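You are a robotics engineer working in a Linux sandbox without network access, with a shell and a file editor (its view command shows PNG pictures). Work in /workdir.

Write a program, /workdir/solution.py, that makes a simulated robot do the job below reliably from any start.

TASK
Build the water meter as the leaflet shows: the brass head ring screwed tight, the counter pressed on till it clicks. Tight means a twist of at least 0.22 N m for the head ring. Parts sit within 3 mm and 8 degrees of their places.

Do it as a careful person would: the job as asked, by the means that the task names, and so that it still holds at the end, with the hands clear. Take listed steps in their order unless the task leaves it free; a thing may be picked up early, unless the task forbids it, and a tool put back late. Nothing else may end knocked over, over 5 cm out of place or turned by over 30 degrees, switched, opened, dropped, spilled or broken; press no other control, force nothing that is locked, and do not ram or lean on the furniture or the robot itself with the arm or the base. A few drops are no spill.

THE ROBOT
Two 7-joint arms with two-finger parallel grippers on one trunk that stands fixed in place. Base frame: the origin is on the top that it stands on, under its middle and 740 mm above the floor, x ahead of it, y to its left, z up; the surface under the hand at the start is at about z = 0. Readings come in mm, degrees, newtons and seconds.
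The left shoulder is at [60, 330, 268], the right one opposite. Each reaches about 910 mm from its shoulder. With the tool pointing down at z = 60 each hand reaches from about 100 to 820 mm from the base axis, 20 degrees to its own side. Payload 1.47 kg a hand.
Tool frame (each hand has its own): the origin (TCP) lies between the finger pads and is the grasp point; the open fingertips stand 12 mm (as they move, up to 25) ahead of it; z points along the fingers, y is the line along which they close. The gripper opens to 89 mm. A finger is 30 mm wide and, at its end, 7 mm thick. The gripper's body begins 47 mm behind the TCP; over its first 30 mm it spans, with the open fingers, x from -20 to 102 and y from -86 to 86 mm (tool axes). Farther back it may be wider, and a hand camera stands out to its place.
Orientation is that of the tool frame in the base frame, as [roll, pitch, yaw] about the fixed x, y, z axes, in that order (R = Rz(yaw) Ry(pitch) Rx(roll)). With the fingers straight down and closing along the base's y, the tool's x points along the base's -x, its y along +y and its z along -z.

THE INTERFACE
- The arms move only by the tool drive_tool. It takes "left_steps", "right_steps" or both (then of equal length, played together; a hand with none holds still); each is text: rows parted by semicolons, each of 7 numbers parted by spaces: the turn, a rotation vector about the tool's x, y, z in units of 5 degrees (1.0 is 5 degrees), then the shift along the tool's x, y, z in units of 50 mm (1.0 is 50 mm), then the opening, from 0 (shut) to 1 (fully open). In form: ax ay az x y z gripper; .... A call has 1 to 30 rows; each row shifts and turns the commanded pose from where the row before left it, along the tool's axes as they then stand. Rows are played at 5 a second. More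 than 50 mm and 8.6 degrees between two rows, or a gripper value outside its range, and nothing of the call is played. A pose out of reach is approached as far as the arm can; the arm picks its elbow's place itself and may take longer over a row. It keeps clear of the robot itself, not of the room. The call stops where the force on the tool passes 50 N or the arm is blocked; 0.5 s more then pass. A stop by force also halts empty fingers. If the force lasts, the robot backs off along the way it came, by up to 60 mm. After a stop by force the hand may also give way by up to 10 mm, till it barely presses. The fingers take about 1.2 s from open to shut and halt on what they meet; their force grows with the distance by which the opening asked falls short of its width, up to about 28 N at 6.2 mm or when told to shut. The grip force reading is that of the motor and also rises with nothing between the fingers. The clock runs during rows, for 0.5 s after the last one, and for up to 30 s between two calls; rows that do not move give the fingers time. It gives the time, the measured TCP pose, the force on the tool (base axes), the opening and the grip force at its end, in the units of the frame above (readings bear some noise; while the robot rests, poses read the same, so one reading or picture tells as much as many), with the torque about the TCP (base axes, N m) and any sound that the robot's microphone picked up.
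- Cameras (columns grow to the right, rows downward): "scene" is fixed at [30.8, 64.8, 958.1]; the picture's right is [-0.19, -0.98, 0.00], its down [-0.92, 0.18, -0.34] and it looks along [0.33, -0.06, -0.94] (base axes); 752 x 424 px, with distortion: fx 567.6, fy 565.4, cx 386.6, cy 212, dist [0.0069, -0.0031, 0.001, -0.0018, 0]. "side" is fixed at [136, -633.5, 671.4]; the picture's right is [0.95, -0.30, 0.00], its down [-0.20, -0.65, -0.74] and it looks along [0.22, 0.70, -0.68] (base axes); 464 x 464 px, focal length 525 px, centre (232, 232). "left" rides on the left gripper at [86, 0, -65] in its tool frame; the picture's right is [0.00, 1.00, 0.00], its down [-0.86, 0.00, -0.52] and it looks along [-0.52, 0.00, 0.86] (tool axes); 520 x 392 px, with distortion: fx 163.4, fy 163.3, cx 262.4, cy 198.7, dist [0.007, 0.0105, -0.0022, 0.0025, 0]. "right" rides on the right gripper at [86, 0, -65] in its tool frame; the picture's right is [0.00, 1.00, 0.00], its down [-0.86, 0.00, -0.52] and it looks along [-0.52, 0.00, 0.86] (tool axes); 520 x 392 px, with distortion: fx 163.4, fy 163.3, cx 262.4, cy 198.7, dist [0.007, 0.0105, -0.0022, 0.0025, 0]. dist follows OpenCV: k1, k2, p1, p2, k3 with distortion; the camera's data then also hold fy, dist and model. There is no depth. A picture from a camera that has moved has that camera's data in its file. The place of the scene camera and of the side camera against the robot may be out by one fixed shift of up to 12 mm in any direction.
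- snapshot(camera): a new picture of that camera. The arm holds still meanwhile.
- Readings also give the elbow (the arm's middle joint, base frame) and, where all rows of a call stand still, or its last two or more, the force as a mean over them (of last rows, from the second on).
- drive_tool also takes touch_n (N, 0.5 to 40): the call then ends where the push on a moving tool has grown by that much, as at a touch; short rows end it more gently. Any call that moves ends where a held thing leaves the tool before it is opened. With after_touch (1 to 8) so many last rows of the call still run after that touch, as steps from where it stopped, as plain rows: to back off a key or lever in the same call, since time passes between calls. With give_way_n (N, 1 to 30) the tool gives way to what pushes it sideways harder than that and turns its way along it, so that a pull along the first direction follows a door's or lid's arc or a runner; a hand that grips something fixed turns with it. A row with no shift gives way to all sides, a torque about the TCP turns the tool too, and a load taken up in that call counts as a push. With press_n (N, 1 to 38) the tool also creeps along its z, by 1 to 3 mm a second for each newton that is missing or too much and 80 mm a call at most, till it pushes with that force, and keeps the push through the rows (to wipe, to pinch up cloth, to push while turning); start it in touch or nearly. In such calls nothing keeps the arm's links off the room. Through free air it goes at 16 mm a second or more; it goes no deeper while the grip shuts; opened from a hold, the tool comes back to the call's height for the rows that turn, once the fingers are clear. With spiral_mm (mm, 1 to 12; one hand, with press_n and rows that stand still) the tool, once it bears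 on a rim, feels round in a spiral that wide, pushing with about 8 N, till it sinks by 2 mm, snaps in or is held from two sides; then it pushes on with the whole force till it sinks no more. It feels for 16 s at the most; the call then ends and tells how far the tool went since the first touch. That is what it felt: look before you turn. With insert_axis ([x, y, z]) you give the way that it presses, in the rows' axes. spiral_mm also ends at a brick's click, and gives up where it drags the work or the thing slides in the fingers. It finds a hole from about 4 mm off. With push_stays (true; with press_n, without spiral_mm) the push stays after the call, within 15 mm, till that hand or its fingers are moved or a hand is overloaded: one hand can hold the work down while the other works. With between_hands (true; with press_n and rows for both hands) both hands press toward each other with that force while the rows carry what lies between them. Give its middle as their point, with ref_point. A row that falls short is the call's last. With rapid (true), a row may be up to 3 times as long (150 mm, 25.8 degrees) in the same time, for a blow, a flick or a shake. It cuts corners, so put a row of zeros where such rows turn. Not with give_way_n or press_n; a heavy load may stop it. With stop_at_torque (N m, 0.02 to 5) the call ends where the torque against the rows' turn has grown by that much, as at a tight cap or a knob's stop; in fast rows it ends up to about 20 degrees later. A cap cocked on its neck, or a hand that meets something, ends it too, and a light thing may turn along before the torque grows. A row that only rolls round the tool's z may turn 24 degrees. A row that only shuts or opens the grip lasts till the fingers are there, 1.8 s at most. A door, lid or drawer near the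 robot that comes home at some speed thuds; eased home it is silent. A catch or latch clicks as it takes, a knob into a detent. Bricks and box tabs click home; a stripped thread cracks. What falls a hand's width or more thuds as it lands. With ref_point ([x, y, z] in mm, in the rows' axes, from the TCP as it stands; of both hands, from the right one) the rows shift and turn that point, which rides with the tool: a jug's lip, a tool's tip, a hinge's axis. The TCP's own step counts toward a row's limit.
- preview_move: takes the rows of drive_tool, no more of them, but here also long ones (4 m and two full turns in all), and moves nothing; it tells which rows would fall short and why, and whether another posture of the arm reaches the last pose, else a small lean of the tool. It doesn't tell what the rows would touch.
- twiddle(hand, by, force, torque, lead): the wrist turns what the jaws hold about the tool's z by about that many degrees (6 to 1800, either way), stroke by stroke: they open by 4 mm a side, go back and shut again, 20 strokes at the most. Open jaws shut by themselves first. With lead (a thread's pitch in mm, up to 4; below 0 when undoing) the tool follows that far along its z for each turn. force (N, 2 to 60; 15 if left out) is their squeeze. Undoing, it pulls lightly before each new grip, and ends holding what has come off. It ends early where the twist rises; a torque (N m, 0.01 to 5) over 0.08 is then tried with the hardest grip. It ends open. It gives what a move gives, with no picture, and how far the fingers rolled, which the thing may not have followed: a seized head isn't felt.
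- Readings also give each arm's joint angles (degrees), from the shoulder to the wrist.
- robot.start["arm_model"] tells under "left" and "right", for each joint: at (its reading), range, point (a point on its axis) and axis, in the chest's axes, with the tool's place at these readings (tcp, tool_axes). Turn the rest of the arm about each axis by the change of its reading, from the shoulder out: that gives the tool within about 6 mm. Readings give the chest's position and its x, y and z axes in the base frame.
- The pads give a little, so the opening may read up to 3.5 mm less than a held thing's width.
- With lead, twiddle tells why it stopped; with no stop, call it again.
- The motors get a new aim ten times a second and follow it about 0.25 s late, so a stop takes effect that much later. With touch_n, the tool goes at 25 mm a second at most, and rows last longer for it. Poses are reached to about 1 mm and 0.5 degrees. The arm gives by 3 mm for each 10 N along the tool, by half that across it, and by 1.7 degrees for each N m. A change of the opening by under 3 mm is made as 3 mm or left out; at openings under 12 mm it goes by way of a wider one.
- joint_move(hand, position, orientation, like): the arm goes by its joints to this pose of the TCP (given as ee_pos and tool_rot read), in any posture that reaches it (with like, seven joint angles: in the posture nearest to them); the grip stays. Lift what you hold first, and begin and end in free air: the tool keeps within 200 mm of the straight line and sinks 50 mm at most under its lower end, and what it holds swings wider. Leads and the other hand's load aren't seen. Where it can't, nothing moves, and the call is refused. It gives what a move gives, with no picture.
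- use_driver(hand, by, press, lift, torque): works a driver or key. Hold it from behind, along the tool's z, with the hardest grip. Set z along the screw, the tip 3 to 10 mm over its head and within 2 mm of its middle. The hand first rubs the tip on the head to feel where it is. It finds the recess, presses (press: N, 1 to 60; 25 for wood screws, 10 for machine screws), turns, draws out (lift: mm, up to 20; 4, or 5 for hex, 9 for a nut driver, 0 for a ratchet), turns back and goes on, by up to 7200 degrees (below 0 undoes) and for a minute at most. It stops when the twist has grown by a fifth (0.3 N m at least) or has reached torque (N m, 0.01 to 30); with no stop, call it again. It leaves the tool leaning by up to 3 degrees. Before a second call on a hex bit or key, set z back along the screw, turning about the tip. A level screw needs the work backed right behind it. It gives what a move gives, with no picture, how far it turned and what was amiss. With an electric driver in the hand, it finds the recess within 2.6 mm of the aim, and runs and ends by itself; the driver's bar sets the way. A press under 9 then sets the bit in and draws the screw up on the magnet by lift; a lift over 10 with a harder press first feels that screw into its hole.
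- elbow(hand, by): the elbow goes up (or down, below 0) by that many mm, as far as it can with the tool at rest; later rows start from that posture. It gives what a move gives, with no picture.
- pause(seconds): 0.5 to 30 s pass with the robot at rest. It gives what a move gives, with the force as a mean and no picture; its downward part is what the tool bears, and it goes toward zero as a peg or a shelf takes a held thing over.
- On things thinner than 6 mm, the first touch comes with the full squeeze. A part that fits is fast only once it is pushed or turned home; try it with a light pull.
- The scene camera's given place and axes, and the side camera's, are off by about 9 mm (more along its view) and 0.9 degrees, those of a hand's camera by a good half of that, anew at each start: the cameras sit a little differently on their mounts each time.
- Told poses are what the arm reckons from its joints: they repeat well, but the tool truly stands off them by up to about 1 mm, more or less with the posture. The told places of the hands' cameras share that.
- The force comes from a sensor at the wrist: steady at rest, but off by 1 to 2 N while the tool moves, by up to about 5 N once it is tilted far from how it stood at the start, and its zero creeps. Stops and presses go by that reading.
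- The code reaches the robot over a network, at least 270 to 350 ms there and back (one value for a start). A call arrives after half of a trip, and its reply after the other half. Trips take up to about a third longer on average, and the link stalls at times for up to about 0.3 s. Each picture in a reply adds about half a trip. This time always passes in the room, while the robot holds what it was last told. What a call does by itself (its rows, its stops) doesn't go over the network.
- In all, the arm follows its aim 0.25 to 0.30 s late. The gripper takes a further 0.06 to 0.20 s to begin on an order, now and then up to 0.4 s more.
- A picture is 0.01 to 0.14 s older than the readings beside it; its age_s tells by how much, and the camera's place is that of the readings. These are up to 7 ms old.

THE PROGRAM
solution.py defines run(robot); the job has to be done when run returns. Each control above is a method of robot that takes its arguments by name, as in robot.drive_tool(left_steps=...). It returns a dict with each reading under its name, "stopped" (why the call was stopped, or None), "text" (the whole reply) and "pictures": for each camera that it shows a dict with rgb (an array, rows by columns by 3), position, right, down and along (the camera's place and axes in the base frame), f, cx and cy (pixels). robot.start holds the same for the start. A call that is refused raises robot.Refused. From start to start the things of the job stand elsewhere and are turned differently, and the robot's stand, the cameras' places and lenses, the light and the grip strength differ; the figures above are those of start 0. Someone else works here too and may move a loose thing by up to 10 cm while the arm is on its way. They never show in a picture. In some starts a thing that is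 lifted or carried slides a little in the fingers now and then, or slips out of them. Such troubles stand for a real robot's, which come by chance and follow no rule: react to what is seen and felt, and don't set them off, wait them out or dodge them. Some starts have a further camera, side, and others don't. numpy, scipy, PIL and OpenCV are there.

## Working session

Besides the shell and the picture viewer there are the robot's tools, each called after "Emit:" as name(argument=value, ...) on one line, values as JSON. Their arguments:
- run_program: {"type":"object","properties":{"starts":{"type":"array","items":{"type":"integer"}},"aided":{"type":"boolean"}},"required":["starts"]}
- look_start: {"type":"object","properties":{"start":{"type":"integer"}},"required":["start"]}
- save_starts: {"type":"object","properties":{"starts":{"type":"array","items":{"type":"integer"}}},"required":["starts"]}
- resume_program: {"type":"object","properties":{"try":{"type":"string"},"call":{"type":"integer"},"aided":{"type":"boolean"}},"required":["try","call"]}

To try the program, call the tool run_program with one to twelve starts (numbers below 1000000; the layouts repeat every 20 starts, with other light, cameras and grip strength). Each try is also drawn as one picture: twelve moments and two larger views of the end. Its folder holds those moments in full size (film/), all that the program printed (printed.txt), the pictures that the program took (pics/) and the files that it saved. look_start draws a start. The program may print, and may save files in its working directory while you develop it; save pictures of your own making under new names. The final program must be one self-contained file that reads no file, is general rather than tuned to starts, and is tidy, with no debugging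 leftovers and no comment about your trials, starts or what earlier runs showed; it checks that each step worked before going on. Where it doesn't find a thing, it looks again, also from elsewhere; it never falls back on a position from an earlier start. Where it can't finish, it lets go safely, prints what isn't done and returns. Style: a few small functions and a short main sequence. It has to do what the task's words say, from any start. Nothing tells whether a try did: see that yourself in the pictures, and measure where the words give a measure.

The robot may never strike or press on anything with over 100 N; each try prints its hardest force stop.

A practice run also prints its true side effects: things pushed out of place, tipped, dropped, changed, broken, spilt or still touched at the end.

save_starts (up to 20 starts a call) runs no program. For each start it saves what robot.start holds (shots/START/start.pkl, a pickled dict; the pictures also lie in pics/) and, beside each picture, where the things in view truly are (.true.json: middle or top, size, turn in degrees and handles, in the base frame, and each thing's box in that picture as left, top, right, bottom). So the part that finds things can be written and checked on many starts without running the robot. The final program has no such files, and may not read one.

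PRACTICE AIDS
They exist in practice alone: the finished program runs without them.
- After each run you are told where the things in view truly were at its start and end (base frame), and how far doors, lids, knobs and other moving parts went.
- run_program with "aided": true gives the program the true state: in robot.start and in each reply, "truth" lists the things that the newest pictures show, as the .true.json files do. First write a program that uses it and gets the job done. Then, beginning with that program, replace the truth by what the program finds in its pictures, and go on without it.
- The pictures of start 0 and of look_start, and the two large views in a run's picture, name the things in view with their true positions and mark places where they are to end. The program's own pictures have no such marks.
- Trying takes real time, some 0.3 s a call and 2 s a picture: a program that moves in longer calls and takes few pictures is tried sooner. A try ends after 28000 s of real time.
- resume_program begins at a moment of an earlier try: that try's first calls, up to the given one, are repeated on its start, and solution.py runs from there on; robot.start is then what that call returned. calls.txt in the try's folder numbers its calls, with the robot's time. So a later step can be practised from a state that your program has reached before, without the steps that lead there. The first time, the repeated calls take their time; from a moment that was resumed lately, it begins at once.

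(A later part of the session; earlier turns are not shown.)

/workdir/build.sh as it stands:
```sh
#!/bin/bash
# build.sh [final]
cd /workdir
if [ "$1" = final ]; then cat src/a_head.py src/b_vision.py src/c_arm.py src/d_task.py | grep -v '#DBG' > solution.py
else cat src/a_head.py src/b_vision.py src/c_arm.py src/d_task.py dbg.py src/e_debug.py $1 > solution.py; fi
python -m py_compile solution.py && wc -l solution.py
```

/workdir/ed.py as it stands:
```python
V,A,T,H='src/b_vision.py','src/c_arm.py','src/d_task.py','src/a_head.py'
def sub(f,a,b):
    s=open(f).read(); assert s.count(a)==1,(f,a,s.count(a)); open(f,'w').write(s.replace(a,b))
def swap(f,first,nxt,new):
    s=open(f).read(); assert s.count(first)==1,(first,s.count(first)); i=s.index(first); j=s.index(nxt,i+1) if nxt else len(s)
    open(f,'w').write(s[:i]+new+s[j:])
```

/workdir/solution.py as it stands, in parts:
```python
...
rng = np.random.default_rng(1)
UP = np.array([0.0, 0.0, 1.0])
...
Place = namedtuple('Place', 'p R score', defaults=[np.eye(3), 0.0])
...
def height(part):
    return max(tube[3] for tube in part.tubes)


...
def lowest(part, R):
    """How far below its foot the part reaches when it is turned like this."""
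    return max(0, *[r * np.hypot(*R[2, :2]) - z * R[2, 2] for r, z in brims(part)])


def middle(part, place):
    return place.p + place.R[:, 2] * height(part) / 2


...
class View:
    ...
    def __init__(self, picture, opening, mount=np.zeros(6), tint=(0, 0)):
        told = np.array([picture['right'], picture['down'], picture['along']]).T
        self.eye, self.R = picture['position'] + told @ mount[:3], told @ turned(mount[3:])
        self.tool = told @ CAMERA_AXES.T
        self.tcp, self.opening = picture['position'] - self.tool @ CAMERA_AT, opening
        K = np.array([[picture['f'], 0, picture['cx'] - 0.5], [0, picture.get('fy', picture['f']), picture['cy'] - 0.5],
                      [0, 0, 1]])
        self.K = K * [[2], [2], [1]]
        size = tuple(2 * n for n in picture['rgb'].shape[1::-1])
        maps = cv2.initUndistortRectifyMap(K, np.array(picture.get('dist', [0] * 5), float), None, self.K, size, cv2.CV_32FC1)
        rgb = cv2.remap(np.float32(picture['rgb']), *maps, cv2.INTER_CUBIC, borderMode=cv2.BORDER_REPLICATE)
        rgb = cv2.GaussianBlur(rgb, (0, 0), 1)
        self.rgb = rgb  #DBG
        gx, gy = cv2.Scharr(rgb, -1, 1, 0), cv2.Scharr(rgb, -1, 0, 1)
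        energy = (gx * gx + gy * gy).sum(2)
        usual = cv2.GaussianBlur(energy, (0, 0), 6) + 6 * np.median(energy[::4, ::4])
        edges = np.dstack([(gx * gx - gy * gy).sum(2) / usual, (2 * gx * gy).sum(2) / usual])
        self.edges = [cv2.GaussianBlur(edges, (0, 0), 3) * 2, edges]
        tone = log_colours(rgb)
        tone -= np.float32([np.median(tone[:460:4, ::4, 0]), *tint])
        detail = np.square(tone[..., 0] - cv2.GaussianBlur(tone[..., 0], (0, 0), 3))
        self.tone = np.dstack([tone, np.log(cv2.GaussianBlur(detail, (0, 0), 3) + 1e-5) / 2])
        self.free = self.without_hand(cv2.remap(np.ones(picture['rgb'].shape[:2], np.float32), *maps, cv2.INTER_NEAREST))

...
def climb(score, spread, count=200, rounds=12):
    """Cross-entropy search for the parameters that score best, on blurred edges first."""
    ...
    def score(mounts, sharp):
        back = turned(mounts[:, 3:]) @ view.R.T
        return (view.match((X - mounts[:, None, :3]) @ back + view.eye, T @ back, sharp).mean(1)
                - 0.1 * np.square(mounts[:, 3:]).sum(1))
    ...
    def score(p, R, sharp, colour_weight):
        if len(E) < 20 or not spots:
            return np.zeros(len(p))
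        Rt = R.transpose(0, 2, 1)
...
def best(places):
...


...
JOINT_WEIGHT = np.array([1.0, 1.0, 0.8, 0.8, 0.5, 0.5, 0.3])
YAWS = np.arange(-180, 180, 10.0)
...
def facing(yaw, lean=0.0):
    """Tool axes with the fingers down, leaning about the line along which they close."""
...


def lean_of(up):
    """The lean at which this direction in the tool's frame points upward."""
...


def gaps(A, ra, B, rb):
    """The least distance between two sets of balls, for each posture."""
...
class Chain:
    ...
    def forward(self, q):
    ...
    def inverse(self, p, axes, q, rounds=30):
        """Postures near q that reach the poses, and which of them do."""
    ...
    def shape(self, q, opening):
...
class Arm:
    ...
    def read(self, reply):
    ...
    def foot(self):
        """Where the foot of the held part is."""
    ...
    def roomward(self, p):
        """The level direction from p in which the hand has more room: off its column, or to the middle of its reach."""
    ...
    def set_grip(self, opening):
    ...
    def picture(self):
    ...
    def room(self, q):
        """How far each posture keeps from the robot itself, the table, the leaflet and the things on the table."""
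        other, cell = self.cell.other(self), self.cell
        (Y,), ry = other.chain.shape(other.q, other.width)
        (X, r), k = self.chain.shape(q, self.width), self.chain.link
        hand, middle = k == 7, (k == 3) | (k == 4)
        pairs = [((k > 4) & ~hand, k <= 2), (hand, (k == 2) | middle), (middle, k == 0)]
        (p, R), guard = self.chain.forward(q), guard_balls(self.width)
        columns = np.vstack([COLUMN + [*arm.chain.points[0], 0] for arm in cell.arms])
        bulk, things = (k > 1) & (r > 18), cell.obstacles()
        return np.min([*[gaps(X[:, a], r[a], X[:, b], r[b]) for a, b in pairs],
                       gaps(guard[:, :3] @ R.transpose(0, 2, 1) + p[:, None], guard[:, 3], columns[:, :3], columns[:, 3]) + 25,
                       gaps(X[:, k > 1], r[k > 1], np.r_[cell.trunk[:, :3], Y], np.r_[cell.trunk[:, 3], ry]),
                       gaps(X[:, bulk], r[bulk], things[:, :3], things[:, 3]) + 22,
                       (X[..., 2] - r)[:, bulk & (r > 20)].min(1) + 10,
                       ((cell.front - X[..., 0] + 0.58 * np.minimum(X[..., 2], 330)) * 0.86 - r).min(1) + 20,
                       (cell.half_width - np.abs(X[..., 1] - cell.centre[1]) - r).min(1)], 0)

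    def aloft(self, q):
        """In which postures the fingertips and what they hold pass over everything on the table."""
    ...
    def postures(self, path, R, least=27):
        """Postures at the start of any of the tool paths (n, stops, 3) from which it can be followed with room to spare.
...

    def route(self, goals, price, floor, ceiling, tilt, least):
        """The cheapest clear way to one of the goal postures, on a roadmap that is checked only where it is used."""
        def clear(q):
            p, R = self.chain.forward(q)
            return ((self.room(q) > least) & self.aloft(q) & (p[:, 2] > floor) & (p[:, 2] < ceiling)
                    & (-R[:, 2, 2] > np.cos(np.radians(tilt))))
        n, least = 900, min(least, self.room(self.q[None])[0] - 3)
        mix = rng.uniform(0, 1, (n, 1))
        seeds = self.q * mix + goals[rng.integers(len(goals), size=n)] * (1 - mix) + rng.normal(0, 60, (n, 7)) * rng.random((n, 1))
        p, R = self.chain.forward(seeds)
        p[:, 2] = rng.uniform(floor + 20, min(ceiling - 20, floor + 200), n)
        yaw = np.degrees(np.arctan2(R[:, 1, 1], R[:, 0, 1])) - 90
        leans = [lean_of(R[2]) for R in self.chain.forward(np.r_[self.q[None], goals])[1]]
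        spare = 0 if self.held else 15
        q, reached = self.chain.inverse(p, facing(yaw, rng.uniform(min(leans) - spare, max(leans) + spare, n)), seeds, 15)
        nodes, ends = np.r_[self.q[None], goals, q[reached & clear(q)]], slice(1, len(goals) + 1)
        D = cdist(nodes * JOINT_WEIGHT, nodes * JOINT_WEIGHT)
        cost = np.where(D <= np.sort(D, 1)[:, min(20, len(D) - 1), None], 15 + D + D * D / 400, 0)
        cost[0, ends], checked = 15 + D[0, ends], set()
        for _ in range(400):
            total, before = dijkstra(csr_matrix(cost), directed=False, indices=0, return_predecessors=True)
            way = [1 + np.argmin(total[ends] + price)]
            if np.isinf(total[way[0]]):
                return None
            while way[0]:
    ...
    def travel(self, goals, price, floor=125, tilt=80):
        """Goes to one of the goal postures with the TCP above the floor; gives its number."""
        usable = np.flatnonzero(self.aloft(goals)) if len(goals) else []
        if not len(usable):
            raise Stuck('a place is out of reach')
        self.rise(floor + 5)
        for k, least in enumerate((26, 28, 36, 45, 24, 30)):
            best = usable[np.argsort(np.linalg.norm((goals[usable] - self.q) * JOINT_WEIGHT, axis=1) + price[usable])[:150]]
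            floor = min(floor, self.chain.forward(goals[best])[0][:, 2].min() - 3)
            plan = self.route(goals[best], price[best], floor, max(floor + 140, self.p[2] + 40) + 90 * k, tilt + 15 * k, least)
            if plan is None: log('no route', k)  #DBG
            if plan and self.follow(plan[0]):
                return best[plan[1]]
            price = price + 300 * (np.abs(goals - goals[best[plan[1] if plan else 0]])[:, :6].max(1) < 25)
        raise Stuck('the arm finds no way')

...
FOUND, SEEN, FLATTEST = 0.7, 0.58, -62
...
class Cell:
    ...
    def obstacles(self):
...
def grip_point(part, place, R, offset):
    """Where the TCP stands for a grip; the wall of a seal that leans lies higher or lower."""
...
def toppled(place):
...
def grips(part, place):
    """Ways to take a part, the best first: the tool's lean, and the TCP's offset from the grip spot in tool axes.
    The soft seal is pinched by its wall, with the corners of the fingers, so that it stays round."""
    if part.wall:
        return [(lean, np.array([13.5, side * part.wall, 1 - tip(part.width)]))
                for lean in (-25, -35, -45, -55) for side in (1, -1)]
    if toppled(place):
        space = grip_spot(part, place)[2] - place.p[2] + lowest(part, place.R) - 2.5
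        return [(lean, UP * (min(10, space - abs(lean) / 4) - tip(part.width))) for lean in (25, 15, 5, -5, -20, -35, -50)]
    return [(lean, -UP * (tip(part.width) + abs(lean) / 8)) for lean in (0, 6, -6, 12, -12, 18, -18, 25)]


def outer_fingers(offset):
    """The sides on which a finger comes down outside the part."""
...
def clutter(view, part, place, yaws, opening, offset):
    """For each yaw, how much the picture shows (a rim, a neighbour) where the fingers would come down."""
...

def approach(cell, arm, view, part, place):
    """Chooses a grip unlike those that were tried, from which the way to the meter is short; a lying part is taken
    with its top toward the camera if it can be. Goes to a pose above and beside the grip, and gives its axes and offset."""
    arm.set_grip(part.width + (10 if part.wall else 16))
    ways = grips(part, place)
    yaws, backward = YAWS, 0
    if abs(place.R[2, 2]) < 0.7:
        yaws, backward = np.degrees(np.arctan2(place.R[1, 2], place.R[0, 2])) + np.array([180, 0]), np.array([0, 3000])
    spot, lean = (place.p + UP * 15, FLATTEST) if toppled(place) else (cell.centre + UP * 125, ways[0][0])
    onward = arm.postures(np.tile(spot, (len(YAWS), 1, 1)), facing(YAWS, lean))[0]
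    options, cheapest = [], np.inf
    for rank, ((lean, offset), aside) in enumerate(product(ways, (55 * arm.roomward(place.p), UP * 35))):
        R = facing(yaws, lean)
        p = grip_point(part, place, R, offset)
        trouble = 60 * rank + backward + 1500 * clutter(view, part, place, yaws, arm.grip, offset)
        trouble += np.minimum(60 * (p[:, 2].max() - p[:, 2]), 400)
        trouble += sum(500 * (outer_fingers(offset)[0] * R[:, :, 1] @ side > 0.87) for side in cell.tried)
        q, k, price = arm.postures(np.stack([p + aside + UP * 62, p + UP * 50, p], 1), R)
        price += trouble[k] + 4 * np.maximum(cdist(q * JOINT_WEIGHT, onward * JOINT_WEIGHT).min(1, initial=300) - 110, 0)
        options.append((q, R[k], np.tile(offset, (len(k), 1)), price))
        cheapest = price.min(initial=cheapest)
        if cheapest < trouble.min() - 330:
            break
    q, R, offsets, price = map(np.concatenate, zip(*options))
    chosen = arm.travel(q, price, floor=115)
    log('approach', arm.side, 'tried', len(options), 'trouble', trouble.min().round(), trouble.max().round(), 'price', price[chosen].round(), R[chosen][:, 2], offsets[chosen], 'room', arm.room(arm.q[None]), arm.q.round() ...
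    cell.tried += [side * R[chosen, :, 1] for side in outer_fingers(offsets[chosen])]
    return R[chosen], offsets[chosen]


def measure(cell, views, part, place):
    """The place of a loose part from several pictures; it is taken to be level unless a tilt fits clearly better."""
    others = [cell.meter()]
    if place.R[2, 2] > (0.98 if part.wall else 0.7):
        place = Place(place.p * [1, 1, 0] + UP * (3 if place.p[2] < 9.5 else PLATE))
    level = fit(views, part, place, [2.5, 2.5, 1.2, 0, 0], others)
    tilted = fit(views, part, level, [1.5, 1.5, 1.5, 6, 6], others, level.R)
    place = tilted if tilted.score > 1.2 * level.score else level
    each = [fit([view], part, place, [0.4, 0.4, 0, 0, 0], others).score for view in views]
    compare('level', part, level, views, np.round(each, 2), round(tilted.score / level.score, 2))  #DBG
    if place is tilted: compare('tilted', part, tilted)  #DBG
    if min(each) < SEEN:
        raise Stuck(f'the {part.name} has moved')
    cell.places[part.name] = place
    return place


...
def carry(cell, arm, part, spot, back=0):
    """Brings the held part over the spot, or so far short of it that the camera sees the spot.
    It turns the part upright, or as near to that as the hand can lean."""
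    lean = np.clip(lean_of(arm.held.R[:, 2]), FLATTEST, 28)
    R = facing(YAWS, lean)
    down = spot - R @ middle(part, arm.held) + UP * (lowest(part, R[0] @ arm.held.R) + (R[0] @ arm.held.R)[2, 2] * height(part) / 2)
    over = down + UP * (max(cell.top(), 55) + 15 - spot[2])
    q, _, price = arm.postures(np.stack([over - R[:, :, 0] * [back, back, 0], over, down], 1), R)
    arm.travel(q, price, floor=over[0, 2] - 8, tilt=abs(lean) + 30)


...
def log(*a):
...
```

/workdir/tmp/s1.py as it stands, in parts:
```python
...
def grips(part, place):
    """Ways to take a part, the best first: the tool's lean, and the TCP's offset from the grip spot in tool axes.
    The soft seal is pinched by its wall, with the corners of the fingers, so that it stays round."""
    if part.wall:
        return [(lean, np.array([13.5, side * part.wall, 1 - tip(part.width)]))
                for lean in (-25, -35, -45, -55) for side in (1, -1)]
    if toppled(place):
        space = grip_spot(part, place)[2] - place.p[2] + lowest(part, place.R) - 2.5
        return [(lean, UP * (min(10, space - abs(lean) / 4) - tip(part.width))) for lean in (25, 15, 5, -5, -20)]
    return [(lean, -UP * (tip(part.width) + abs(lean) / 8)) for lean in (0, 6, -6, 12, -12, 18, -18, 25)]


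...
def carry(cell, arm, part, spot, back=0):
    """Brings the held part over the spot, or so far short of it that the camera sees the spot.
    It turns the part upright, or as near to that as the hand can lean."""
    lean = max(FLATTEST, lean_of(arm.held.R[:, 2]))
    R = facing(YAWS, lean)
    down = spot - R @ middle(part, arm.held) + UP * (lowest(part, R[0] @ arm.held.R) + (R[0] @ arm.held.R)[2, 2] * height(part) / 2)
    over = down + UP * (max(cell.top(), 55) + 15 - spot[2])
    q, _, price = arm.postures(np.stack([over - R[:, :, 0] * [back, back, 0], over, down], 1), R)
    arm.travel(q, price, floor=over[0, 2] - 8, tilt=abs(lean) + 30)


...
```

Emit:
resume_program(try="081_start13", call=1061, aided=true)

```text
start 13: the program ran to its end; ended at 2970 s after 359 calls; force stops 0; side effects: none; picture: runs/083_start13/film.png
truly, at the start (base frame, mm): water meter body middle [288.0, -10.0, 22.0], turned -172.0 degrees; strainer basket middle [218.0, 203.0, 22.0], turned 90.0 degrees; measuring chamber middle [239.0, 303.0, 26.0], turned 99.0 degrees; impeller middle [168.0, 189.0, 29.0], turned -26.0 degrees; chamber cover middle [318.0, 132.0, 18.0], turned -139.0 degrees; sealing ring middle [93.0, -230.0, 4.0], turned 150.0 degrees; head ring middle [372.0, -279.0, 22.0], turned 84.0 degrees; counter middle [307.0, -323.0, 17.0], turned -86.0 degrees; meter insert tray middle [259.0, 217.0, 6.0], turned -93.0 degrees; water meter leaflet middle [551.0, -18.0, 133.0], turned -91.0 degrees; meter head tray middle [314.0, -280.0, 6.0], turned -86.0 degrees
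truly, at the end (base frame, mm): water meter body middle [288.0, -10.0, 22.0], turned -172.0 degrees; strainer basket middle [288.0, -9.0, 36.0], turned 3.0 degrees; measuring chamber middle [288.0, -9.0, 42.0], turned 110.0 degrees; impeller middle [288.0, -9.0, 50.0], turned -59.0 degrees; chamber cover middle [288.0, -10.0, 70.0], turned -166.0 degrees; sealing ring middle [288.0, -9.0, 48.0], turned -3.0 degrees; head ring middle [288.0, -10.0, 54.0], turned -163.0 degrees; counter middle [69.0, -244.0, 21.0], turned 64.0 degrees; meter head tray middle [314.0, -280.0, 6.0], turned -86.0 degrees; meter insert tray middle [259.0, 218.0, 6.0], turned -93.0 degrees
Setback: a place is out of reach.
Setback: a place is out of reach.
Setback: a place is out of reach.
Setback: a place is out of reach.
Setback: a place is out of reach.
Setback: a place is out of reach.
Setback: a place is out of reach.
Setback: a place is out of reach.
Setback: a place is out of reach.
Setback: a place is out of reach.
Setback: a place is out of reach.
Setback: a place is out of reach.
```

```bash
cd /workdir && cat > e1.py <<'EOF'
from ed import *
sub(T,"for lean in (25, 15, 5, -5, -20, -35, -50)]","for lean in (25, 15, 5, -5, -20)]")
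sub(T,"lean = np.clip(lean_of(arm.held.R[:, 2]), FLATTEST, 28)","lean = max(FLATTEST, lean_of(arm.held.R[:, 2]))")
EOF
python e1.py && ./build.sh final && awk 'length>120{print FILENAME": "FNR": "length": "$0}' solution.py; python - <<'EOF'
import ast,collections,re
src=open('/workdir/solution.py').read(); t=ast.parse(src)
names=collections.Counter(re.findall(r'[A-Za-z_]\w*',src))
for n in ast.walk(t):
    if isinstance(n,(ast.FunctionDef,ast.ClassDef)) and names[n.name]<2: print('unused def',n.name)
    if isinstance(n,ast.Name) and isinstance(n.ctx,ast.Store) and names[n.id]<2: print('unused var',n.id)
    if isinstance(n,(ast.Import,ast.ImportFrom)):
        for a in n.names:
            if names[(a.asname or a.name)]<2: print('unused import',a.name)
    if isinstance(n,ast.FunctionDef):
        body=ast.get_source_segment(src,n); c=collections.Counter(re.findall(r'[A-Za-z_]\w*',body))
        for a in n.args.args:
            if c[a.arg]<2: print('unused arg',n.name,a.arg)
        for m in ast.walk(n):
            if isinstance(m,ast.Name) and isinstance(m.ctx,ast.Store) and c[m.id]<2 and m.id!='_': print('unused local',n.name,m.id)
        L=n.end_lineno-n.lineno+1
        if L>22: print('long',n.name,L)
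EOF
```

```text
1203 solution.py
solution.py: 70: 121:     """A part that may have toppled: it is known from all sides, and gripped round its widest. The seal can only lean."""
solution.py: 97: 125:     'slots': ((-0.15, 0.03, -0.04, -2.3), (0.35, 0.07, 0.09, 0.9)), 'slate': ((-1.25, 0.01, 0.04, 0), (0.7, 0.06, 0.06, 99))}
solution.py: 136: 126:         maps = cv2.initUndistortRectifyMap(K, np.array(picture.get('dist', [0] * 5), float), None, self.K, size, cv2.CV_32FC1)
solution.py: 148: 121:         self.free = self.without_hand(cv2.remap(np.ones(picture['rgb'].shape[:2], np.float32), *maps, cv2.INTER_NEAREST))
solution.py: 283: 121:     step = climb(lambda steps, sharp: score(steps, sharp, colour_weight - 0.3 * sharp), [*spread, 20 * bool(part.vanes)])
solution.py: 365: 127:          ((-140, -40, 770), (-140, 40, 770), 90), ((-10, 330, 25), (-20, 330, 25), 28), ((-10, -330, 25), (-20, -330, 25), 28)]
solution.py: 473: 121:             self.cell.places[name], self.held, self.aim = Place(self.foot() * [1, 1, 0], score=1), None, (self.p, self.R)
solution.py: 555: 127:                        gaps(guard[:, :3] @ R.transpose(0, 2, 1) + p[:, None], guard[:, 3], columns[:, :3], columns[:, 3]) + 25,
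solution.py: 573: 121:         """Postures at the start of any of the tool paths (n, stops, 3) from which it can be followed with room to spare.
solution.py: 574: 121:         Gives them with the number of their path and a price, which is high for little room or for flipping the wrist."""
solution.py: 587: 124:         """Postures on the way from a to b; with a part in the hand they neither tilt nor lift it, if that can be helped."""
solution.py: 607: 131:         seeds = self.q * mix + goals[rng.integers(len(goals), size=n)] * (1 - mix) + rng.normal(0, 60, (n, 7)) * rng.random((n, 1))
solution.py: 613: 122:         q, reached = self.chain.inverse(p, facing(yaw, rng.uniform(min(leans) - spare, max(leans) + spare, n)), seeds, 15)
solution.py: 664: 124:             best = usable[np.argsort(np.linalg.norm((goals[usable] - self.q) * JOINT_WEIGHT, axis=1) + price[usable])[:150]]
solution.py: 666: 127:             plan = self.route(goals[best], price[best], floor, max(floor + 140, self.p[2] + 40) + 90 * k, tilt + 15 * k, least)
solution.py: 748: 122:     """Places where the part may be, other than those of the robot, the meter and the other parts; the likeliest first."""
solution.py: 804: 126:     crowded = (np.linalg.norm(spots - cell.centre, axis=1) < 135) + 0.03 * (cdist(spots, cell.obstacles()[:, :3]) < 85).sum(1)
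solution.py: 870: 124:     with its top toward the camera if it can be. Goes to a pose above and beside the grip, and gives its axes and offset."""
solution.py: 886: 121:         price += trouble[k] + 4 * np.maximum(cdist(q * JOINT_WEIGHT, onward * JOINT_WEIGHT).min(1, initial=300) - 110, 0)
solution.py: 1008: 132:     down = spot - R @ middle(part, arm.held) + UP * (lowest(part, R[0] @ arm.held.R) + (R[0] @ arm.held.R)[2, 2] * height(part) / 2)
long approach 27
unused arg withdraw _
long route 33
```

```bash
cd /workdir && ls runs | tail -30 | tr '\n' ' '; grep -h -i "twist\|rolled" runs/076_start11*/log.txt | cut -c1-300 | head -12; grep -i twiddle runs/076_start111/calls.txt | cut -c1-400; ls runs/076_start111 | grep -v -E "^(v|o)[0-9]" | head -30
```

```text
074_start101 074_start105 074_start107 074_start108 074_start109 074_start11 074_start110 074_start112 075_start105 076_start111 076_start113 076_start114 076_start115 076_start116 076_start117 076_start118 076_start119 077_start114 078_start114 079_start0 079_start1 079_start2 079_start3 080_start1 081_start10 081_start13 081_start17 081_start6 082_start6 083_start13    * 608.7 right [290.3   9.7  74.8] w 68.8 F [0.0, 0.2, 0.0] {'fingers rolled': 1060.0, 'strokes': 7}
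   * 630.8 right [290.1   9.4  74.3] w 68.8 F [0.0, 0.0, 0.3] 'the twist at the wrist rose to the torque asked for', 'fingers rolled': 20.0, 'strokes': 2}
   * 617.1 right [288.3  -9.5  73.3] w 68.8 F [0.6, 0.0, -0.1] {'fingers rolled': 1090.0, 'strokes': 7}
   * 638.0 right [288.4  -9.7  73.1] w 68.8 F [0.5, 0.1, -0.2] 'the twist at the wrist rose to the torque asked for', 'fingers rolled': 1.0, 'strokes': 2}
   * 809.1 right [341.8 -31.7  73.6] w 69.6 F [0.4, 0.2, 0.5] {'fingers rolled': 1060.0, 'strokes': 7}
   * 831.9 right [341.9 -32.3  73.5] w 69.6 F [0.5, 0.3, 0.7] 'the twist at the wrist rose to the torque asked for', 'fingers rolled': 30.0, 'strokes': 2}
   * 707.8 right [228.5 -63.5  73.2] w 68.4 F [0.8, -0.1, -0.7] 'the twist at the wrist rose to the torque asked for', 'fingers rolled': 1048.0, 'strokes': 8}
   * 586.8 right [367.5   7.3  74.6] w 69.1 F [0.5, 0.2, 0.3] {'fingers rolled': 1060.0, 'strokes': 7}
   * 609.5 right [367.5   7.4  74.3] w 69.4 F [0.5, -0.1, 0.1] 'the twist at the wrist rose to the torque asked for', 'fingers rolled': 30.0, 'strokes': 2}
   * 662.1 right [193.1 -70.   75.2] w 69.4 F [0.5, 0.1, -0.1] {'fingers rolled': 1090.0, 'strokes': 7}
   * 675.1 right [193.  -69.7  75.2] w 69.4 F [0.6, 0.5, 0.0] 'the twist at the wrist rose to the torque asked for', 'fingers rolled': 1.0, 'strokes': 2}
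   * 614.1 right [326.5 -19.3  75.1] w 69.7 F [-0.1, -0.1, -0.5] {'fingers rolled': 1060.0, 'strokes': 7}
327 608.7 s twiddle
328 630.8 s twiddle
calls.txt
film
film.png
log.txt
pics
printed.txt
solution.py
state_build_0_48.pkl
state_build_1_147.pkl
state_build_2_208.pkl
state_build_3_279.pkl
state_build_4_330.pkl
state_build_5_450.pkl
state_build_6_636.pkl
state_fasten_0_147.pkl
state_fasten_1_208.pkl
state_fasten_2_279.pkl
state_fasten_3_330.pkl
state_fasten_4_450.pkl
state_fasten_5_530.pkl
state_fasten_6_698.pkl
state_grip_0_98.pkl
state_grip_1_176.pkl
state_grip_2_240.pkl
state_grip_3_300.pkl
state_grip_4_368.pkl
state_grip_5_487.pkl
state_grip_6_667.pkl
state_lower_0_117.pkl
state_lower_1_196.pkl
```

```bash
cd /workdir && cat > e1.py <<'EOF'
from ed import *
sub(H,'"""A part that may have toppled: it is known from all sides, and gripped round its widest. The seal can only lean."""',
      '"""A part that may have toppled: known from all sides, and gripped round its widest. The seal can only lean."""')
sub(V,"""    'slots': ((-0.15, 0.03, -0.04, -2.3), (0.35, 0.07, 0.09, 0.9)), 'slate': ((-1.25, 0.01, 0.04, 0), (0.7, 0.06, 0.06, 99))}""",
"""    'slots': ((-0.15, 0.03, -0.04, -2.3), (0.35, 0.07, 0.09, 0.9)),
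    'slate': ((-1.25, 0.01, 0.04, 0), (0.7, 0.06, 0.06, 99))}""")
sub(V,"""        size = tuple(2 * n for n in picture['rgb'].shape[1::-1])
        maps = cv2.initUndistortRectifyMap(K, np.array(picture.get('dist', [0] * 5), float), None, self.K, size, cv2.CV_32FC1)
""","""        (rows, columns, _), lens = picture['rgb'].shape, np.array(picture.get('dist', [0] * 5), float)
        maps = cv2.initUndistortRectifyMap(K, lens, None, self.K, (2 * columns, 2 * rows), cv2.CV_32FC1)
""")
sub(V,"np.ones(picture['rgb'].shape[:2], np.float32)","np.ones((rows, columns), np.float32)")
sub(V,"""    step = climb(lambda steps, sharp: score(steps, sharp, colour_weight - 0.3 * sharp), [*spread, 20 * bool(part.vanes)])
""","""    spin = 20 * bool(part.vanes)
    step = climb(lambda steps, sharp: score(steps, sharp, colour_weight - 0.3 * sharp), [*spread, spin])
""")
sub(A,"""         ((-140, -40, 770), (-140, 40, 770), 90), ((-10, 330, 25), (-20, 330, 25), 28), ((-10, -330, 25), (-20, -330, 25), 28)]""",
"""         ((-140, -40, 770), (-140, 40, 770), 90), *[((-10, y, 25), (-20, y, 25), 28) for y in (330, -330)]]""")
sub(A,"""            self.cell.places[name], self.held, self.aim = Place(self.foot() * [1, 1, 0], score=1), None, (self.p, self.R)
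""","""            self.cell.places[name] = Place(self.foot() * [1, 1, 0], score=1)
            self.held, self.aim = None, (self.p, self.R)
""")
sub(A,"""        bulk, things = (k > 1) & (r > 18), cell.obstacles()
""","""        bulk, things, zone = (k > 1) & (r > 18), cell.obstacles(), guard[:, :3] @ R.transpose(0, 2, 1) + p[:, None]
""")
sub(A,"gaps(guard[:, :3] @ R.transpose(0, 2, 1) + p[:, None], guard[:, 3],","gaps(zone, guard[:, 3],")
sub(A,'''        """Postures at the start of any of the tool paths (n, stops, 3) from which it can be followed with room to spare.
        Gives them with the number of their path and a price, which is high for little room or for flipping the wrist."""''',
'''        """Postures from which one of the tool paths (n, stops, 3) can be followed with room to spare.
        Gives them with the number of their path and a price, which is high for little room or a flip of the wrist."""''')
sub(A,'''"""Postures on the way from a to b; with a part in the hand they neither tilt nor lift it, if that can be helped."""''',
'''"""Postures on the way from a to b; they neither tilt nor lift a held part, if that can be helped."""''')
swap(A,"    def route(self, goals","        D = cdist(nodes",'''    def scatter(self, goals, floor, ceiling, n=900):
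        """Random postures round the way to the goals, with the tool at the right height and lean."""
        mix = rng.uniform(0, 1, (n, 1))
        seeds = self.q * mix + goals[rng.integers(len(goals), size=n)] * (1 - mix)
        seeds += rng.normal(0, 60, (n, 7)) * rng.random((n, 1))
        p, R = self.chain.forward(seeds)
        p[:, 2] = rng.uniform(floor + 20, min(ceiling - 20, floor + 200), n)
        yaw = np.degrees(np.arctan2(R[:, 1, 1], R[:, 0, 1])) - 90
        leans = [lean_of(R[2]) for R in self.chain.forward(np.r_[self.q[None], goals])[1]]
        spare = 0 if self.held else 15
        lean = rng.uniform(min(leans) - spare, max(leans) + spare, n)
        q, reached = self.chain.inverse(p, facing(yaw, lean), seeds, 15)
        return q[reached]

    def route(self, goals, price, floor, ceiling, tilt, least):
        """The cheapest clear way to one of the goal postures, on a roadmap that is checked only where it is used."""
        def clear(q):
            p, R = self.chain.forward(q)
            return ((self.room(q) > least) & self.aloft(q) & (p[:, 2] > floor) & (p[:, 2] < ceiling)
                    & (-R[:, 2, 2] > np.cos(np.radians(tilt))))
        least = min(least, self.room(self.q[None])[0] - 3)
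        q = np.r_[self.q[None], self.scatter(goals, floor, ceiling)]
        nodes, ends = np.r_[q[:1], goals, q[1:][clear(q)[1:]]], slice(1, len(goals) + 1)
''')
sub(A,"""            best = usable[np.argsort(np.linalg.norm((goals[usable] - self.q) * JOINT_WEIGHT, axis=1) + price[usable])[:150]]
            floor = min(floor, self.chain.forward(goals[best])[0][:, 2].min() - 3)
            plan = self.route(goals[best], price[best], floor, max(floor + 140, self.p[2] + 40) + 90 * k, tilt + 15 * k, least)
""","""            effort = np.linalg.norm((goals - self.q) * JOINT_WEIGHT, axis=1) + price
            near = usable[np.argsort(effort[usable])[:150]]
            floor = min(floor, self.chain.forward(goals[near])[0][:, 2].min() - 3)
            ceiling = max(floor + 140, self.p[2] + 40) + 90 * k
            plan = self.route(goals[near], price[near], floor, ceiling, tilt + 15 * k, least)
""")
sub(A,"return best[plan[1]]","return near[plan[1]]")
sub(A,"goals[best[plan[1] if plan else 0]]","goals[near[plan[1] if plan else 0]]")
sub(T,'"""Places where the part may be, other than those of the robot, the meter and the other parts; the likeliest first."""',
      '"""Places where the part may be, apart from the robot, the meter and the other parts; the likeliest first."""')
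sub(T,"""    crowded = (np.linalg.norm(spots - cell.centre, axis=1) < 135) + 0.03 * (cdist(spots, cell.obstacles()[:, :3]) < 85).sum(1)
""","""    neighbours = (cdist(spots, cell.obstacles()[:, :3]) < 85).sum(1)
    crowded = (np.linalg.norm(spots - cell.centre, axis=1) < 135) + 0.03 * neighbours
""")
swap(T,"def approach(","def measure(",'''def grip_yaws(place):
    """The yaws that fit a part, and their price; one that lies is best taken with its top toward the camera."""
    if abs(place.R[2, 2]) >= 0.7:
        return YAWS, 0
    return np.degrees(np.arctan2(place.R[1, 2], place.R[0, 2])) + np.array([180, 0]), np.array([0, 3000])


def approach(cell, arm, view, part, place):
    """Chooses a grip unlike those that were tried, from which the way to the meter is short.
    Goes to a pose above and beside the grip, and gives the grip's axes and offset."""
    arm.set_grip(part.width + (10 if part.wall else 16))
    ways, (yaws, backward) = grips(part, place), grip_yaws(place)
    spot, lean = (place.p + UP * 15, FLATTEST) if toppled(place) else (cell.centre + UP * 125, ways[0][0])
    onward = arm.postures(np.tile(spot, (len(YAWS), 1, 1)), facing(YAWS, lean))[0]
    options, cheapest = [], np.inf
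    for rank, ((lean, offset), aside) in enumerate(product(ways, (55 * arm.roomward(place.p), UP * 35))):
        R = facing(yaws, lean)
        p = grip_point(part, place, R, offset)
        trouble = 60 * rank + backward + 1500 * clutter(view, part, place, yaws, arm.grip, offset)
        trouble += np.minimum(60 * (p[:, 2].max() - p[:, 2]), 400)
        trouble += sum(500 * (outer_fingers(offset)[0] * R[:, :, 1] @ side > 0.87) for side in cell.tried)
        q, k, price = arm.postures(np.stack([p + aside + UP * 62, p + UP * 50, p], 1), R)
        detour = cdist(q * JOINT_WEIGHT, onward * JOINT_WEIGHT).min(1, initial=300)
        price += trouble[k] + 4 * np.maximum(detour - 110, 0)
        options.append((q, R[k], np.tile(offset, (len(k), 1)), price))
        cheapest = price.min(initial=cheapest)
        if cheapest < trouble.min() - 330:
            break
    q, R, offsets, price = map(np.concatenate, zip(*options))
    chosen = arm.travel(q, price, floor=115)
    log('approach', arm.side, 'tried', len(options), 'trouble', trouble.min().round(), trouble.max().round(), 'price', price[chosen].round(), R[chosen][:, 2], offsets[chosen], 'room', arm.room(arm.q[None]), arm.q.round(), cdist(arm.q[None] * JOINT_WEIGHT, onward * JOINT_WEIGHT).min(initial=999).round())  #DBG
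    cell.tried += [side * R[chosen, :, 1] for side in outer_fingers(offsets[chosen])]
    return R[chosen], offsets[chosen]


''')
sub(T,"""    down = spot - R @ middle(part, arm.held) + UP * (lowest(part, R[0] @ arm.held.R) + (R[0] @ arm.held.R)[2, 2] * height(part) / 2)
""","""    axes = R[0] @ arm.held.R
    down = spot - R @ middle(part, arm.held) + UP * (lowest(part, axes) + axes[2, 2] * height(part) / 2)
""")
EOF
python e1.py && ./build.sh final && awk 'length>120{print FILENAME": "FNR": "length": "$0}' solution.py; grep -n "#" solution.py
```

```text
1222 solution.py
19:# A part is a pile of tubes (inner radius, outer radius, low, high) about its axis, with circles of
20:# known colour (radius, height, colour). It is gripped `depth` below its top, where it is `width` wide.
21:# `seat` is the height of its foot in the finished meter, `hollow` the radius of the opening in its foot,
22:# and `lies` the tilt at which it lies if it may have toppled.
39:# Where a thing is: its foot, its axes, and how well the pictures bear that out.
89:# ---------------------------------------------------------------- seeing
91:# Middle and spread of log brightness, log red/green, log blue/green and log local contrast, against the table.
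355:# ---------------------------------------------------------------- moving
357:# Capsules (link, from, to, radius) round an arm whose joints stand at zero, from its shoulder, and round the trunk.
368:# Balls round the column under a shoulder, from the shoulder, as the robot's own check of its moves takes it.
695:# ---------------------------------------------------------------- the job
```

```bash
cd /workdir && cat > e1.py <<'EOF'
from ed import *
sub(A,"""        lean = rng.uniform(min(leans) - spare, max(leans) + spare, n)
        q, reached = self.chain.inverse(p, facing(yaw, lean), seeds, 15)
        return q[reached]
""","""        return self.chain.inverse(p, facing(yaw, rng.uniform(min(leans) - spare, max(leans) + spare, n)), seeds, 15)
""")
sub(A,'"""Random postures round the way to the goals, with the tool at the right height and lean."""',
      '"""Random postures round the way to the goals, and which of them have the tool at a fit height and lean."""')
sub(A,"""        q = np.r_[self.q[None], self.scatter(goals, floor, ceiling)]
        nodes, ends = np.r_[q[:1], goals, q[1:][clear(q)[1:]]], slice(1, len(goals) + 1)
""","""        q, reached = self.scatter(goals, floor, ceiling)
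        nodes, ends = np.r_[self.q[None], goals, q[reached & clear(q)]], slice(1, len(goals) + 1)
""")
EOF
python e1.py && ./build.sh final && awk 'length>120{print FILENAME": "FNR": "length": "$0}' solution.py; cp solution.py tmp/final_a.py
```

```text
1220 solution.py
```

Emit:
run_program(starts=[200,201,202,203,204,205,206,207,208,209])

```text
start 200: the program ran to its end; ended at 748 s after 379 calls; force stops 0; side effects: none; picture: runs/084_start200/film.png
truly, at the start (base frame, mm): water meter body middle [340.0, -20.0, 22.0], turned -6.0 degrees; strainer basket middle [168.0, 192.0, 17.0], turned -122.0 degrees; measuring chamber middle [401.0, 205.0, 26.0], turned 39.0 degrees; impeller middle [259.0, 354.0, 24.0], turned 165.0 degrees; chamber cover middle [359.0, 323.0, 18.0], turned 143.0 degrees; sealing ring middle [150.0, -196.0, 4.0], turned -17.0 degrees; head ring middle [334.0, -249.0, 22.0], turned -119.0 degrees; counter middle [327.0, -329.0, 17.0], turned 171.0 degrees; water meter leaflet middle [607.0, 82.0, 133.0], turned -87.0 degrees; meter insert tray middle [320.0, 220.0, 6.0], turned -90.0 degrees; meter head tray middle [362.0, -283.0, 6.0], turned -97.0 degrees
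truly, at the end (base frame, mm): water meter body middle [340.0, -20.0, 22.0], turned -6.0 degrees; strainer basket middle [340.0, -20.0, 36.0], turned -72.0 degrees; measuring chamber middle [339.0, -20.0, 42.0], turned 48.0 degrees; impeller middle [339.0, -20.0, 50.0], turned 127.0 degrees; chamber cover middle [340.0, -19.0, 70.0], turned 123.0 degrees; sealing ring middle [340.0, -19.0, 48.0], turned -90.0 degrees; head ring middle [340.0, -20.0, 54.0], turned -41.0 degrees; counter middle [340.0, -19.0, 83.0], turned -140.0 degrees; meter head tray middle [362.0, -283.0, 6.0], turned -97.0 degrees; meter insert tray middle [320.0, 220.0, 6.0], turned -90.0 degrees
Setback: the strainer basket has moved.
The meter is built.

start 201: the program ran to its end; ended at 712 s after 367 calls; force stops 0; side effects: none; picture: runs/084_start201/film.png
truly, at the start (base frame, mm): water meter body middle [256.0, 232.0, 22.0], turned 167.0 degrees; strainer basket middle [62.0, 460.0, 17.0], turned -57.0 degrees; measuring chamber middle [290.0, 374.0, 26.0], turned -134.0 degrees; impeller middle [182.0, 406.0, 29.0], turned 47.0 degrees; chamber cover middle [411.0, 353.0, 13.0], turned 132.0 degrees; sealing ring middle [220.0, 9.0, 9.0], turned 20.0 degrees; head ring middle [299.0, -141.0, 22.0], turned 161.0 degrees; counter middle [377.0, -123.0, 17.0], turned 27.0 degrees; water meter leaflet middle [562.0, 254.0, 133.0], turned -93.0 degrees; meter head tray middle [289.0, -55.0, 6.0], turned -81.0 degrees; meter insert tray middle [270.0, 470.0, 6.0], turned -90.0 degrees
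truly, at the end (base frame, mm): water meter body middle [255.0, 232.0, 22.0], turned 167.0 degrees; strainer basket middle [256.0, 233.0, 36.0], turned 164.0 degrees; measuring chamber middle [256.0, 233.0, 42.0], turned -113.0 degrees; chamber cover middle [256.0, 233.0, 70.0], turned 109.0 degrees; sealing ring middle [256.0, 232.0, 48.0], turned 110.0 degrees; head ring middle [255.0, 232.0, 54.0], turned -92.0 degrees; counter middle [256.0, 233.0, 83.0], turned -23.0 degrees; meter insert tray middle [270.0, 470.0, 6.0], turned -90.0 degrees; water meter leaflet middle [562.0, 254.0, 133.0], turned -93.0 degrees
The meter is built.

start 202: the program ran to its end; ended at 763 s after 381 calls; force stops 0; side effects: none; picture: runs/084_start202/film.png
truly, at the start (base frame, mm): water meter body middle [267.0, -64.0, 22.0], turned 94.0 degrees; strainer basket middle [271.0, 210.0, 22.0], turned 70.0 degrees; measuring chamber middle [317.0, 77.0, 26.0], turned -71.0 degrees; impeller middle [91.0, 98.0, 24.0], turned 140.0 degrees; chamber cover middle [409.0, 134.0, 18.0], turned -121.0 degrees; sealing ring middle [271.0, -258.0, 9.0], turned -96.0 degrees; head ring middle [382.0, -360.0, 22.0], turned -116.0 degrees; counter middle [343.0, -245.0, 17.0], turned -22.0 degrees; water meter leaflet middle [578.0, 21.0, 133.0], turned -85.0 degrees; meter insert tray middle [320.0, 170.0, 6.0], turned -90.0 degrees; meter head tray middle [313.0, -318.0, 6.0], turned -96.0 degrees
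truly, at the end (base frame, mm): water meter body middle [267.0, -64.0, 22.0], turned 94.0 degrees; strainer basket middle [267.0, -65.0, 36.0], turned 40.0 degrees; measuring chamber middle [267.0, -65.0, 42.0], turned -90.0 degrees; impeller middle [267.0, -66.0, 50.0], turned -116.0 degrees; chamber cover middle [267.0, -65.0, 70.0], turned -130.0 degrees; sealing ring middle [268.0, -65.0, 48.0], turned -134.0 degrees; head ring middle [267.0, -64.0, 54.0], turned -65.0 degrees; counter middle [267.0, -65.0, 83.0], turned 6.0 degrees; meter head tray middle [313.0, -318.0, 6.0], turned -96.0 degrees; meter insert tray middle [320.0, 170.0, 6.0], turned -90.0 degrees
Setback: the head ring slipped out.
The meter is built.

start 203: the program ran to its end; ended at 681 s after 340 calls; force stops 0; side effects: none; picture: runs/084_start203/film.png
truly, at the start (base frame, mm): water meter body middle [353.0, -117.0, 22.0], turned -163.0 degrees; strainer basket middle [279.0, 51.0, 22.0], turned -88.0 degrees; measuring chamber middle [340.0, 121.0, 26.0], turned -20.0 degrees; impeller middle [119.0, 46.0, 24.0], turned -71.0 degrees; chamber cover middle [393.0, 5.0, 18.0], turned -138.0 degrees; sealing ring middle [255.0, -316.0, 9.0], turned -55.0 degrees; head ring middle [375.0, -395.0, 22.0], turned -26.0 degrees; counter middle [294.0, -438.0, 17.0], turned -49.0 degrees; water meter leaflet middle [615.0, -215.0, 133.0], turned -87.0 degrees; meter head tray middle [313.0, -386.0, 6.0], turned -91.0 degrees; meter insert tray middle [325.0, 107.0, 6.0], turned -88.0 degrees
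truly, at the end (base frame, mm): water meter body middle [353.0, -117.0, 22.0], turned -163.0 degrees; strainer basket middle [352.0, -117.0, 36.0], turned -99.0 degrees; measuring chamber middle [352.0, -117.0, 42.0], turned -63.0 degrees; chamber cover middle [353.0, -116.0, 70.0], turned 177.0 degrees; sealing ring middle [352.0, -117.0, 48.0], turned -136.0 degrees; head ring middle [353.0, -117.0, 54.0], turned 26.0 degrees; counter middle [353.0, -116.0, 83.0], turned 21.0 degrees; meter head tray middle [313.0, -386.0, 6.0], turned -91.0 degrees
Setback: the head ring has moved.
The meter is built.

start 204: the program ran to its end; ended at 816 s after 402 calls; force stops 0; side effects: none; picture: runs/084_start204/film.png
truly, at the start (base frame, mm): water meter body middle [267.0, -13.0, 22.0], turned -165.0 degrees; strainer basket middle [181.0, 300.0, 22.0], turned 56.0 degrees; measuring chamber middle [275.0, 214.0, 26.0], turned -22.0 degrees; impeller middle [-20.0, 202.0, 24.0], turned 165.0 degrees; chamber cover middle [300.0, 124.0, 18.0], turned -112.0 degrees; sealing ring middle [36.0, -222.0, 4.0], turned 47.0 degrees; head ring middle [333.0, -210.0, 22.0], turned 38.0 degrees; counter middle [253.0, -361.0, 17.0], turned 31.0 degrees; water meter leaflet middle [513.0, -85.0, 133.0], turned -93.0 degrees; meter head tray middle [280.0, -281.0, 6.0], turned -91.0 degrees; meter insert tray middle [245.0, 213.0, 6.0], turned -89.0 degrees
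truly, at the end (base frame, mm): water meter body middle [267.0, -13.0, 22.0], turned -165.0 degrees; strainer basket middle [267.0, -13.0, 36.0], turned 97.0 degrees; measuring chamber middle [267.0, -13.0, 42.0], turned -122.0 degrees; chamber cover middle [267.0, -13.0, 70.0], turned -161.0 degrees; sealing ring middle [267.0, -13.0, 48.0], turned -27.0 degrees; head ring middle [267.0, -13.0, 54.0], turned -45.0 degrees; counter middle [267.0, -13.0, 83.0], turned 139.0 degrees; meter head tray middle [280.0, -281.0, 6.0], turned -91.0 degrees; meter insert tray middle [245.0, 213.0, 6.0], turned -89.0 degrees
Setback: the sealing ring slipped out.
The meter is built.

start 205: the program ran to its end; ended at 902 s after 460 calls; force stops 0; side effects: none; picture: runs/084_start205/film.png
truly, at the start (base frame, mm): water meter body middle [267.0, -72.0, 22.0], turned -34.0 degrees; strainer basket middle [129.0, 239.0, 17.0], turned -65.0 degrees; measuring chamber middle [281.0, 209.0, 26.0], turned -171.0 degrees; impeller middle [227.0, 238.0, 29.0], turned -73.0 degrees; chamber cover middle [312.0, 134.0, 18.0], turned 110.0 degrees; sealing ring middle [161.0, -328.0, 9.0], turned -107.0 degrees; head ring middle [242.0, -224.0, 22.0], turned 109.0 degrees; counter middle [279.0, -381.0, 17.0], turned 77.0 degrees; water meter leaflet middle [553.0, -119.0, 133.0], turned -94.0 degrees; meter insert tray middle [286.0, 162.0, 6.0], turned -89.0 degrees; meter head tray middle [241.0, -313.0, 6.0], turned -93.0 degrees
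truly, at the end (base frame, mm): water meter body middle [267.0, -72.0, 22.0], turned -34.0 degrees; strainer basket middle [267.0, -73.0, 36.0], turned 145.0 degrees; measuring chamber middle [268.0, -72.0, 42.0], turned 98.0 degrees; impeller middle [268.0, -72.0, 50.0], turned -15.0 degrees; chamber cover middle [267.0, -73.0, 70.0], turned 66.0 degrees; sealing ring middle [268.0, -73.0, 48.0], turned -139.0 degrees; head ring middle [267.0, -72.0, 54.0], turned 136.0 degrees; counter middle [267.0, -73.0, 83.0], turned 131.0 degrees; meter head tray middle [241.0, -313.0, 6.0], turned -93.0 degrees; meter insert tray middle [286.0, 162.0, 6.0], turned -89.0 degrees
Setback: the sealing ring has moved.
Setback: the counter slipped out.
The meter is built.

start 206: the program ran to its end; ended at 791 s after 407 calls; force stops 0; side effects: none; picture: runs/084_start206/film.png
truly, at the start (base frame, mm): water meter body middle [200.0, -50.0, 22.0], turned -172.0 degrees; strainer basket middle [38.0, 195.0, 17.0], turned -140.0 degrees; measuring chamber middle [302.0, 303.0, 26.0], turned 110.0 degrees; impeller middle [231.0, 215.0, 29.0], turned 13.0 degrees; chamber cover middle [337.0, 213.0, 18.0], turned -166.0 degrees; sealing ring middle [34.0, -219.0, 4.0], turned -31.0 degrees; head ring middle [321.0, -209.0, 22.0], turned -88.0 degrees; counter middle [217.0, -174.0, 17.0], turned 136.0 degrees; water meter leaflet middle [572.0, 12.0, 133.0], turned -89.0 degrees; meter insert tray middle [295.0, 206.0, 6.0], turned -83.0 degrees; meter head tray middle [278.0, -260.0, 6.0], turned -88.0 degrees
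truly, at the end (base frame, mm): water meter body middle [200.0, -50.0, 22.0], turned -172.0 degrees; strainer basket middle [200.0, -50.0, 36.0], turned -39.0 degrees; measuring chamber middle [201.0, -50.0, 42.0], turned 141.0 degrees; impeller middle [200.0, -50.0, 50.0], turned 24.0 degrees; chamber cover middle [200.0, -50.0, 70.0], turned -104.0 degrees; sealing ring middle [200.0, -50.0, 48.0], turned -105.0 degrees; head ring middle [200.0, -50.0, 54.0], turned -133.0 degrees; counter middle [200.0, -50.0, 83.0], turned -173.0 degrees; meter head tray middle [278.0, -260.0, 6.0], turned -88.0 degrees; meter insert tray middle [295.0, 206.0, 6.0], turned -83.0 degrees
The meter is built.

start 207: the program ran to its end; ended at 873 s after 437 calls; force stops 0; side effects: none; picture: runs/084_start207/film.png
truly, at the start (base frame, mm): water meter body middle [237.0, -16.0, 22.0], turned -165.0 degrees; strainer basket middle [66.0, 159.0, 17.0], turned 66.0 degrees; measuring chamber middle [409.0, 270.0, 26.0], turned 180.0 degrees; impeller middle [135.0, 155.0, 24.0], turned -84.0 degrees; chamber cover middle [421.0, 189.0, 18.0], turned 83.0 degrees; sealing ring middle [238.0, -233.0, 9.0], turned -108.0 degrees; head ring middle [397.0, -273.0, 22.0], turned -100.0 degrees; counter middle [345.0, -377.0, 17.0], turned -166.0 degrees; water meter leaflet middle [601.0, 75.0, 133.0], turned -93.0 degrees; meter insert tray middle [330.0, 209.0, 6.0], turned -86.0 degrees; meter head tray middle [323.0, -285.0, 6.0], turned -73.0 degrees
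truly, at the end (base frame, mm): water meter body middle [238.0, -16.0, 22.0], turned -165.0 degrees; strainer basket middle [238.0, -16.0, 36.0], turned 106.0 degrees; measuring chamber middle [238.0, -15.0, 42.0], turned 92.0 degrees; impeller middle [238.0, -15.0, 50.0], turned -77.0 degrees; chamber cover middle [238.0, -15.0, 70.0], turned 92.0 degrees; sealing ring middle [238.0, -16.0, 48.0], turned -171.0 degrees; head ring middle [238.0, -16.0, 54.0], turned -96.0 degrees; counter middle [238.0, -15.0, 83.0], turned -86.0 degrees; meter head tray middle [323.0, -285.0, 6.0], turned -73.0 degrees; meter insert tray middle [330.0, 209.0, 6.0], turned -86.0 degrees
Setback: the measuring chamber has moved.
The meter is built.

start 208: the program ran to its end; ended at 747 s after 372 calls; force stops 0; side effects: none; picture: runs/084_start208/film.png
truly, at the start (base frame, mm): water meter body middle [363.0, -23.0, 22.0], turned 136.0 degrees; strainer basket middle [192.0, 197.0, 17.0], turned 6.0 degrees; measuring chamber middle [357.0, 264.0, 26.0], turned -149.0 degrees; impeller middle [274.0, 244.0, 29.0], turned 39.0 degrees; chamber cover middle [424.0, 144.0, 18.0], turned -119.0 degrees; sealing ring middle [211.0, -253.0, 9.0], turned -120.0 degrees; head ring middle [365.0, -311.0, 22.0], turned 111.0 degrees; counter middle [301.0, -395.0, 17.0], turned 92.0 degrees; meter insert tray middle [351.0, 245.0, 6.0], turned -92.0 degrees; water meter leaflet middle [613.0, 59.0, 133.0], turned -92.0 degrees; meter head tray middle [297.0, -299.0, 6.0], turned -79.0 degrees
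truly, at the end (base frame, mm): water meter body middle [363.0, -23.0, 22.0], turned 136.0 degrees; strainer basket middle [362.0, -23.0, 36.0], turned 26.0 degrees; measuring chamber middle [362.0, -24.0, 42.0], turned -178.0 degrees; impeller middle [362.0, -24.0, 50.0], turned 0.0 degrees; chamber cover middle [362.0, -23.0, 70.0], turned -169.0 degrees; sealing ring middle [362.0, -23.0, 48.0], turned 152.0 degrees; head ring middle [363.0, -23.0, 54.0], turned 175.0 degrees; counter middle [362.0, -23.0, 83.0], turned 132.0 degrees; meter head tray middle [297.0, -299.0, 6.0], turned -79.0 degrees; meter insert tray middle [351.0, 245.0, 6.0], turned -92.0 degrees
The meter is built.

start 209: the program ran to its end; ended at 679 s after 333 calls; force stops 0; side effects: none; picture: runs/084_start209/film.png
truly, at the start (base frame, mm): water meter body middle [262.0, -160.0, 22.0], turned -179.0 degrees; strainer basket middle [81.0, 108.0, 17.0], turned 79.0 degrees; measuring chamber middle [220.0, 69.0, 26.0], turned 15.0 degrees; impeller middle [173.0, 37.0, 29.0], turned 81.0 degrees; chamber cover middle [284.0, 15.0, 18.0], turned -132.0 degrees; head ring middle [297.0, -463.0, 22.0], turned 103.0 degrees; counter middle [246.0, -379.0, 17.0], turned -112.0 degrees; water meter leaflet middle [515.0, -164.0, 133.0], turned -89.0 degrees; meter head tray middle [237.0, -449.0, 6.0], turned -95.0 degrees; meter insert tray middle [210.0, 38.0, 6.0], turned -90.0 degrees
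truly, at the end (base frame, mm): water meter body middle [262.0, -161.0, 22.0], turned -179.0 degrees; strainer basket middle [262.0, -160.0, 36.0], turned -111.0 degrees; measuring chamber middle [261.0, -161.0, 42.0], turned 36.0 degrees; impeller middle [261.0, -161.0, 50.0], turned 92.0 degrees; chamber cover middle [261.0, -161.0, 70.0], turned -174.0 degrees; head ring middle [262.0, -161.0, 54.0], turned 66.0 degrees; counter middle [261.0, -161.0, 83.0], turned -62.0 degrees; meter head tray middle [237.0, -449.0, 6.0], turned -95.0 degrees; water meter leaflet middle [515.0, -164.0, 133.0], turned -89.0 degrees
The meter is built.
```

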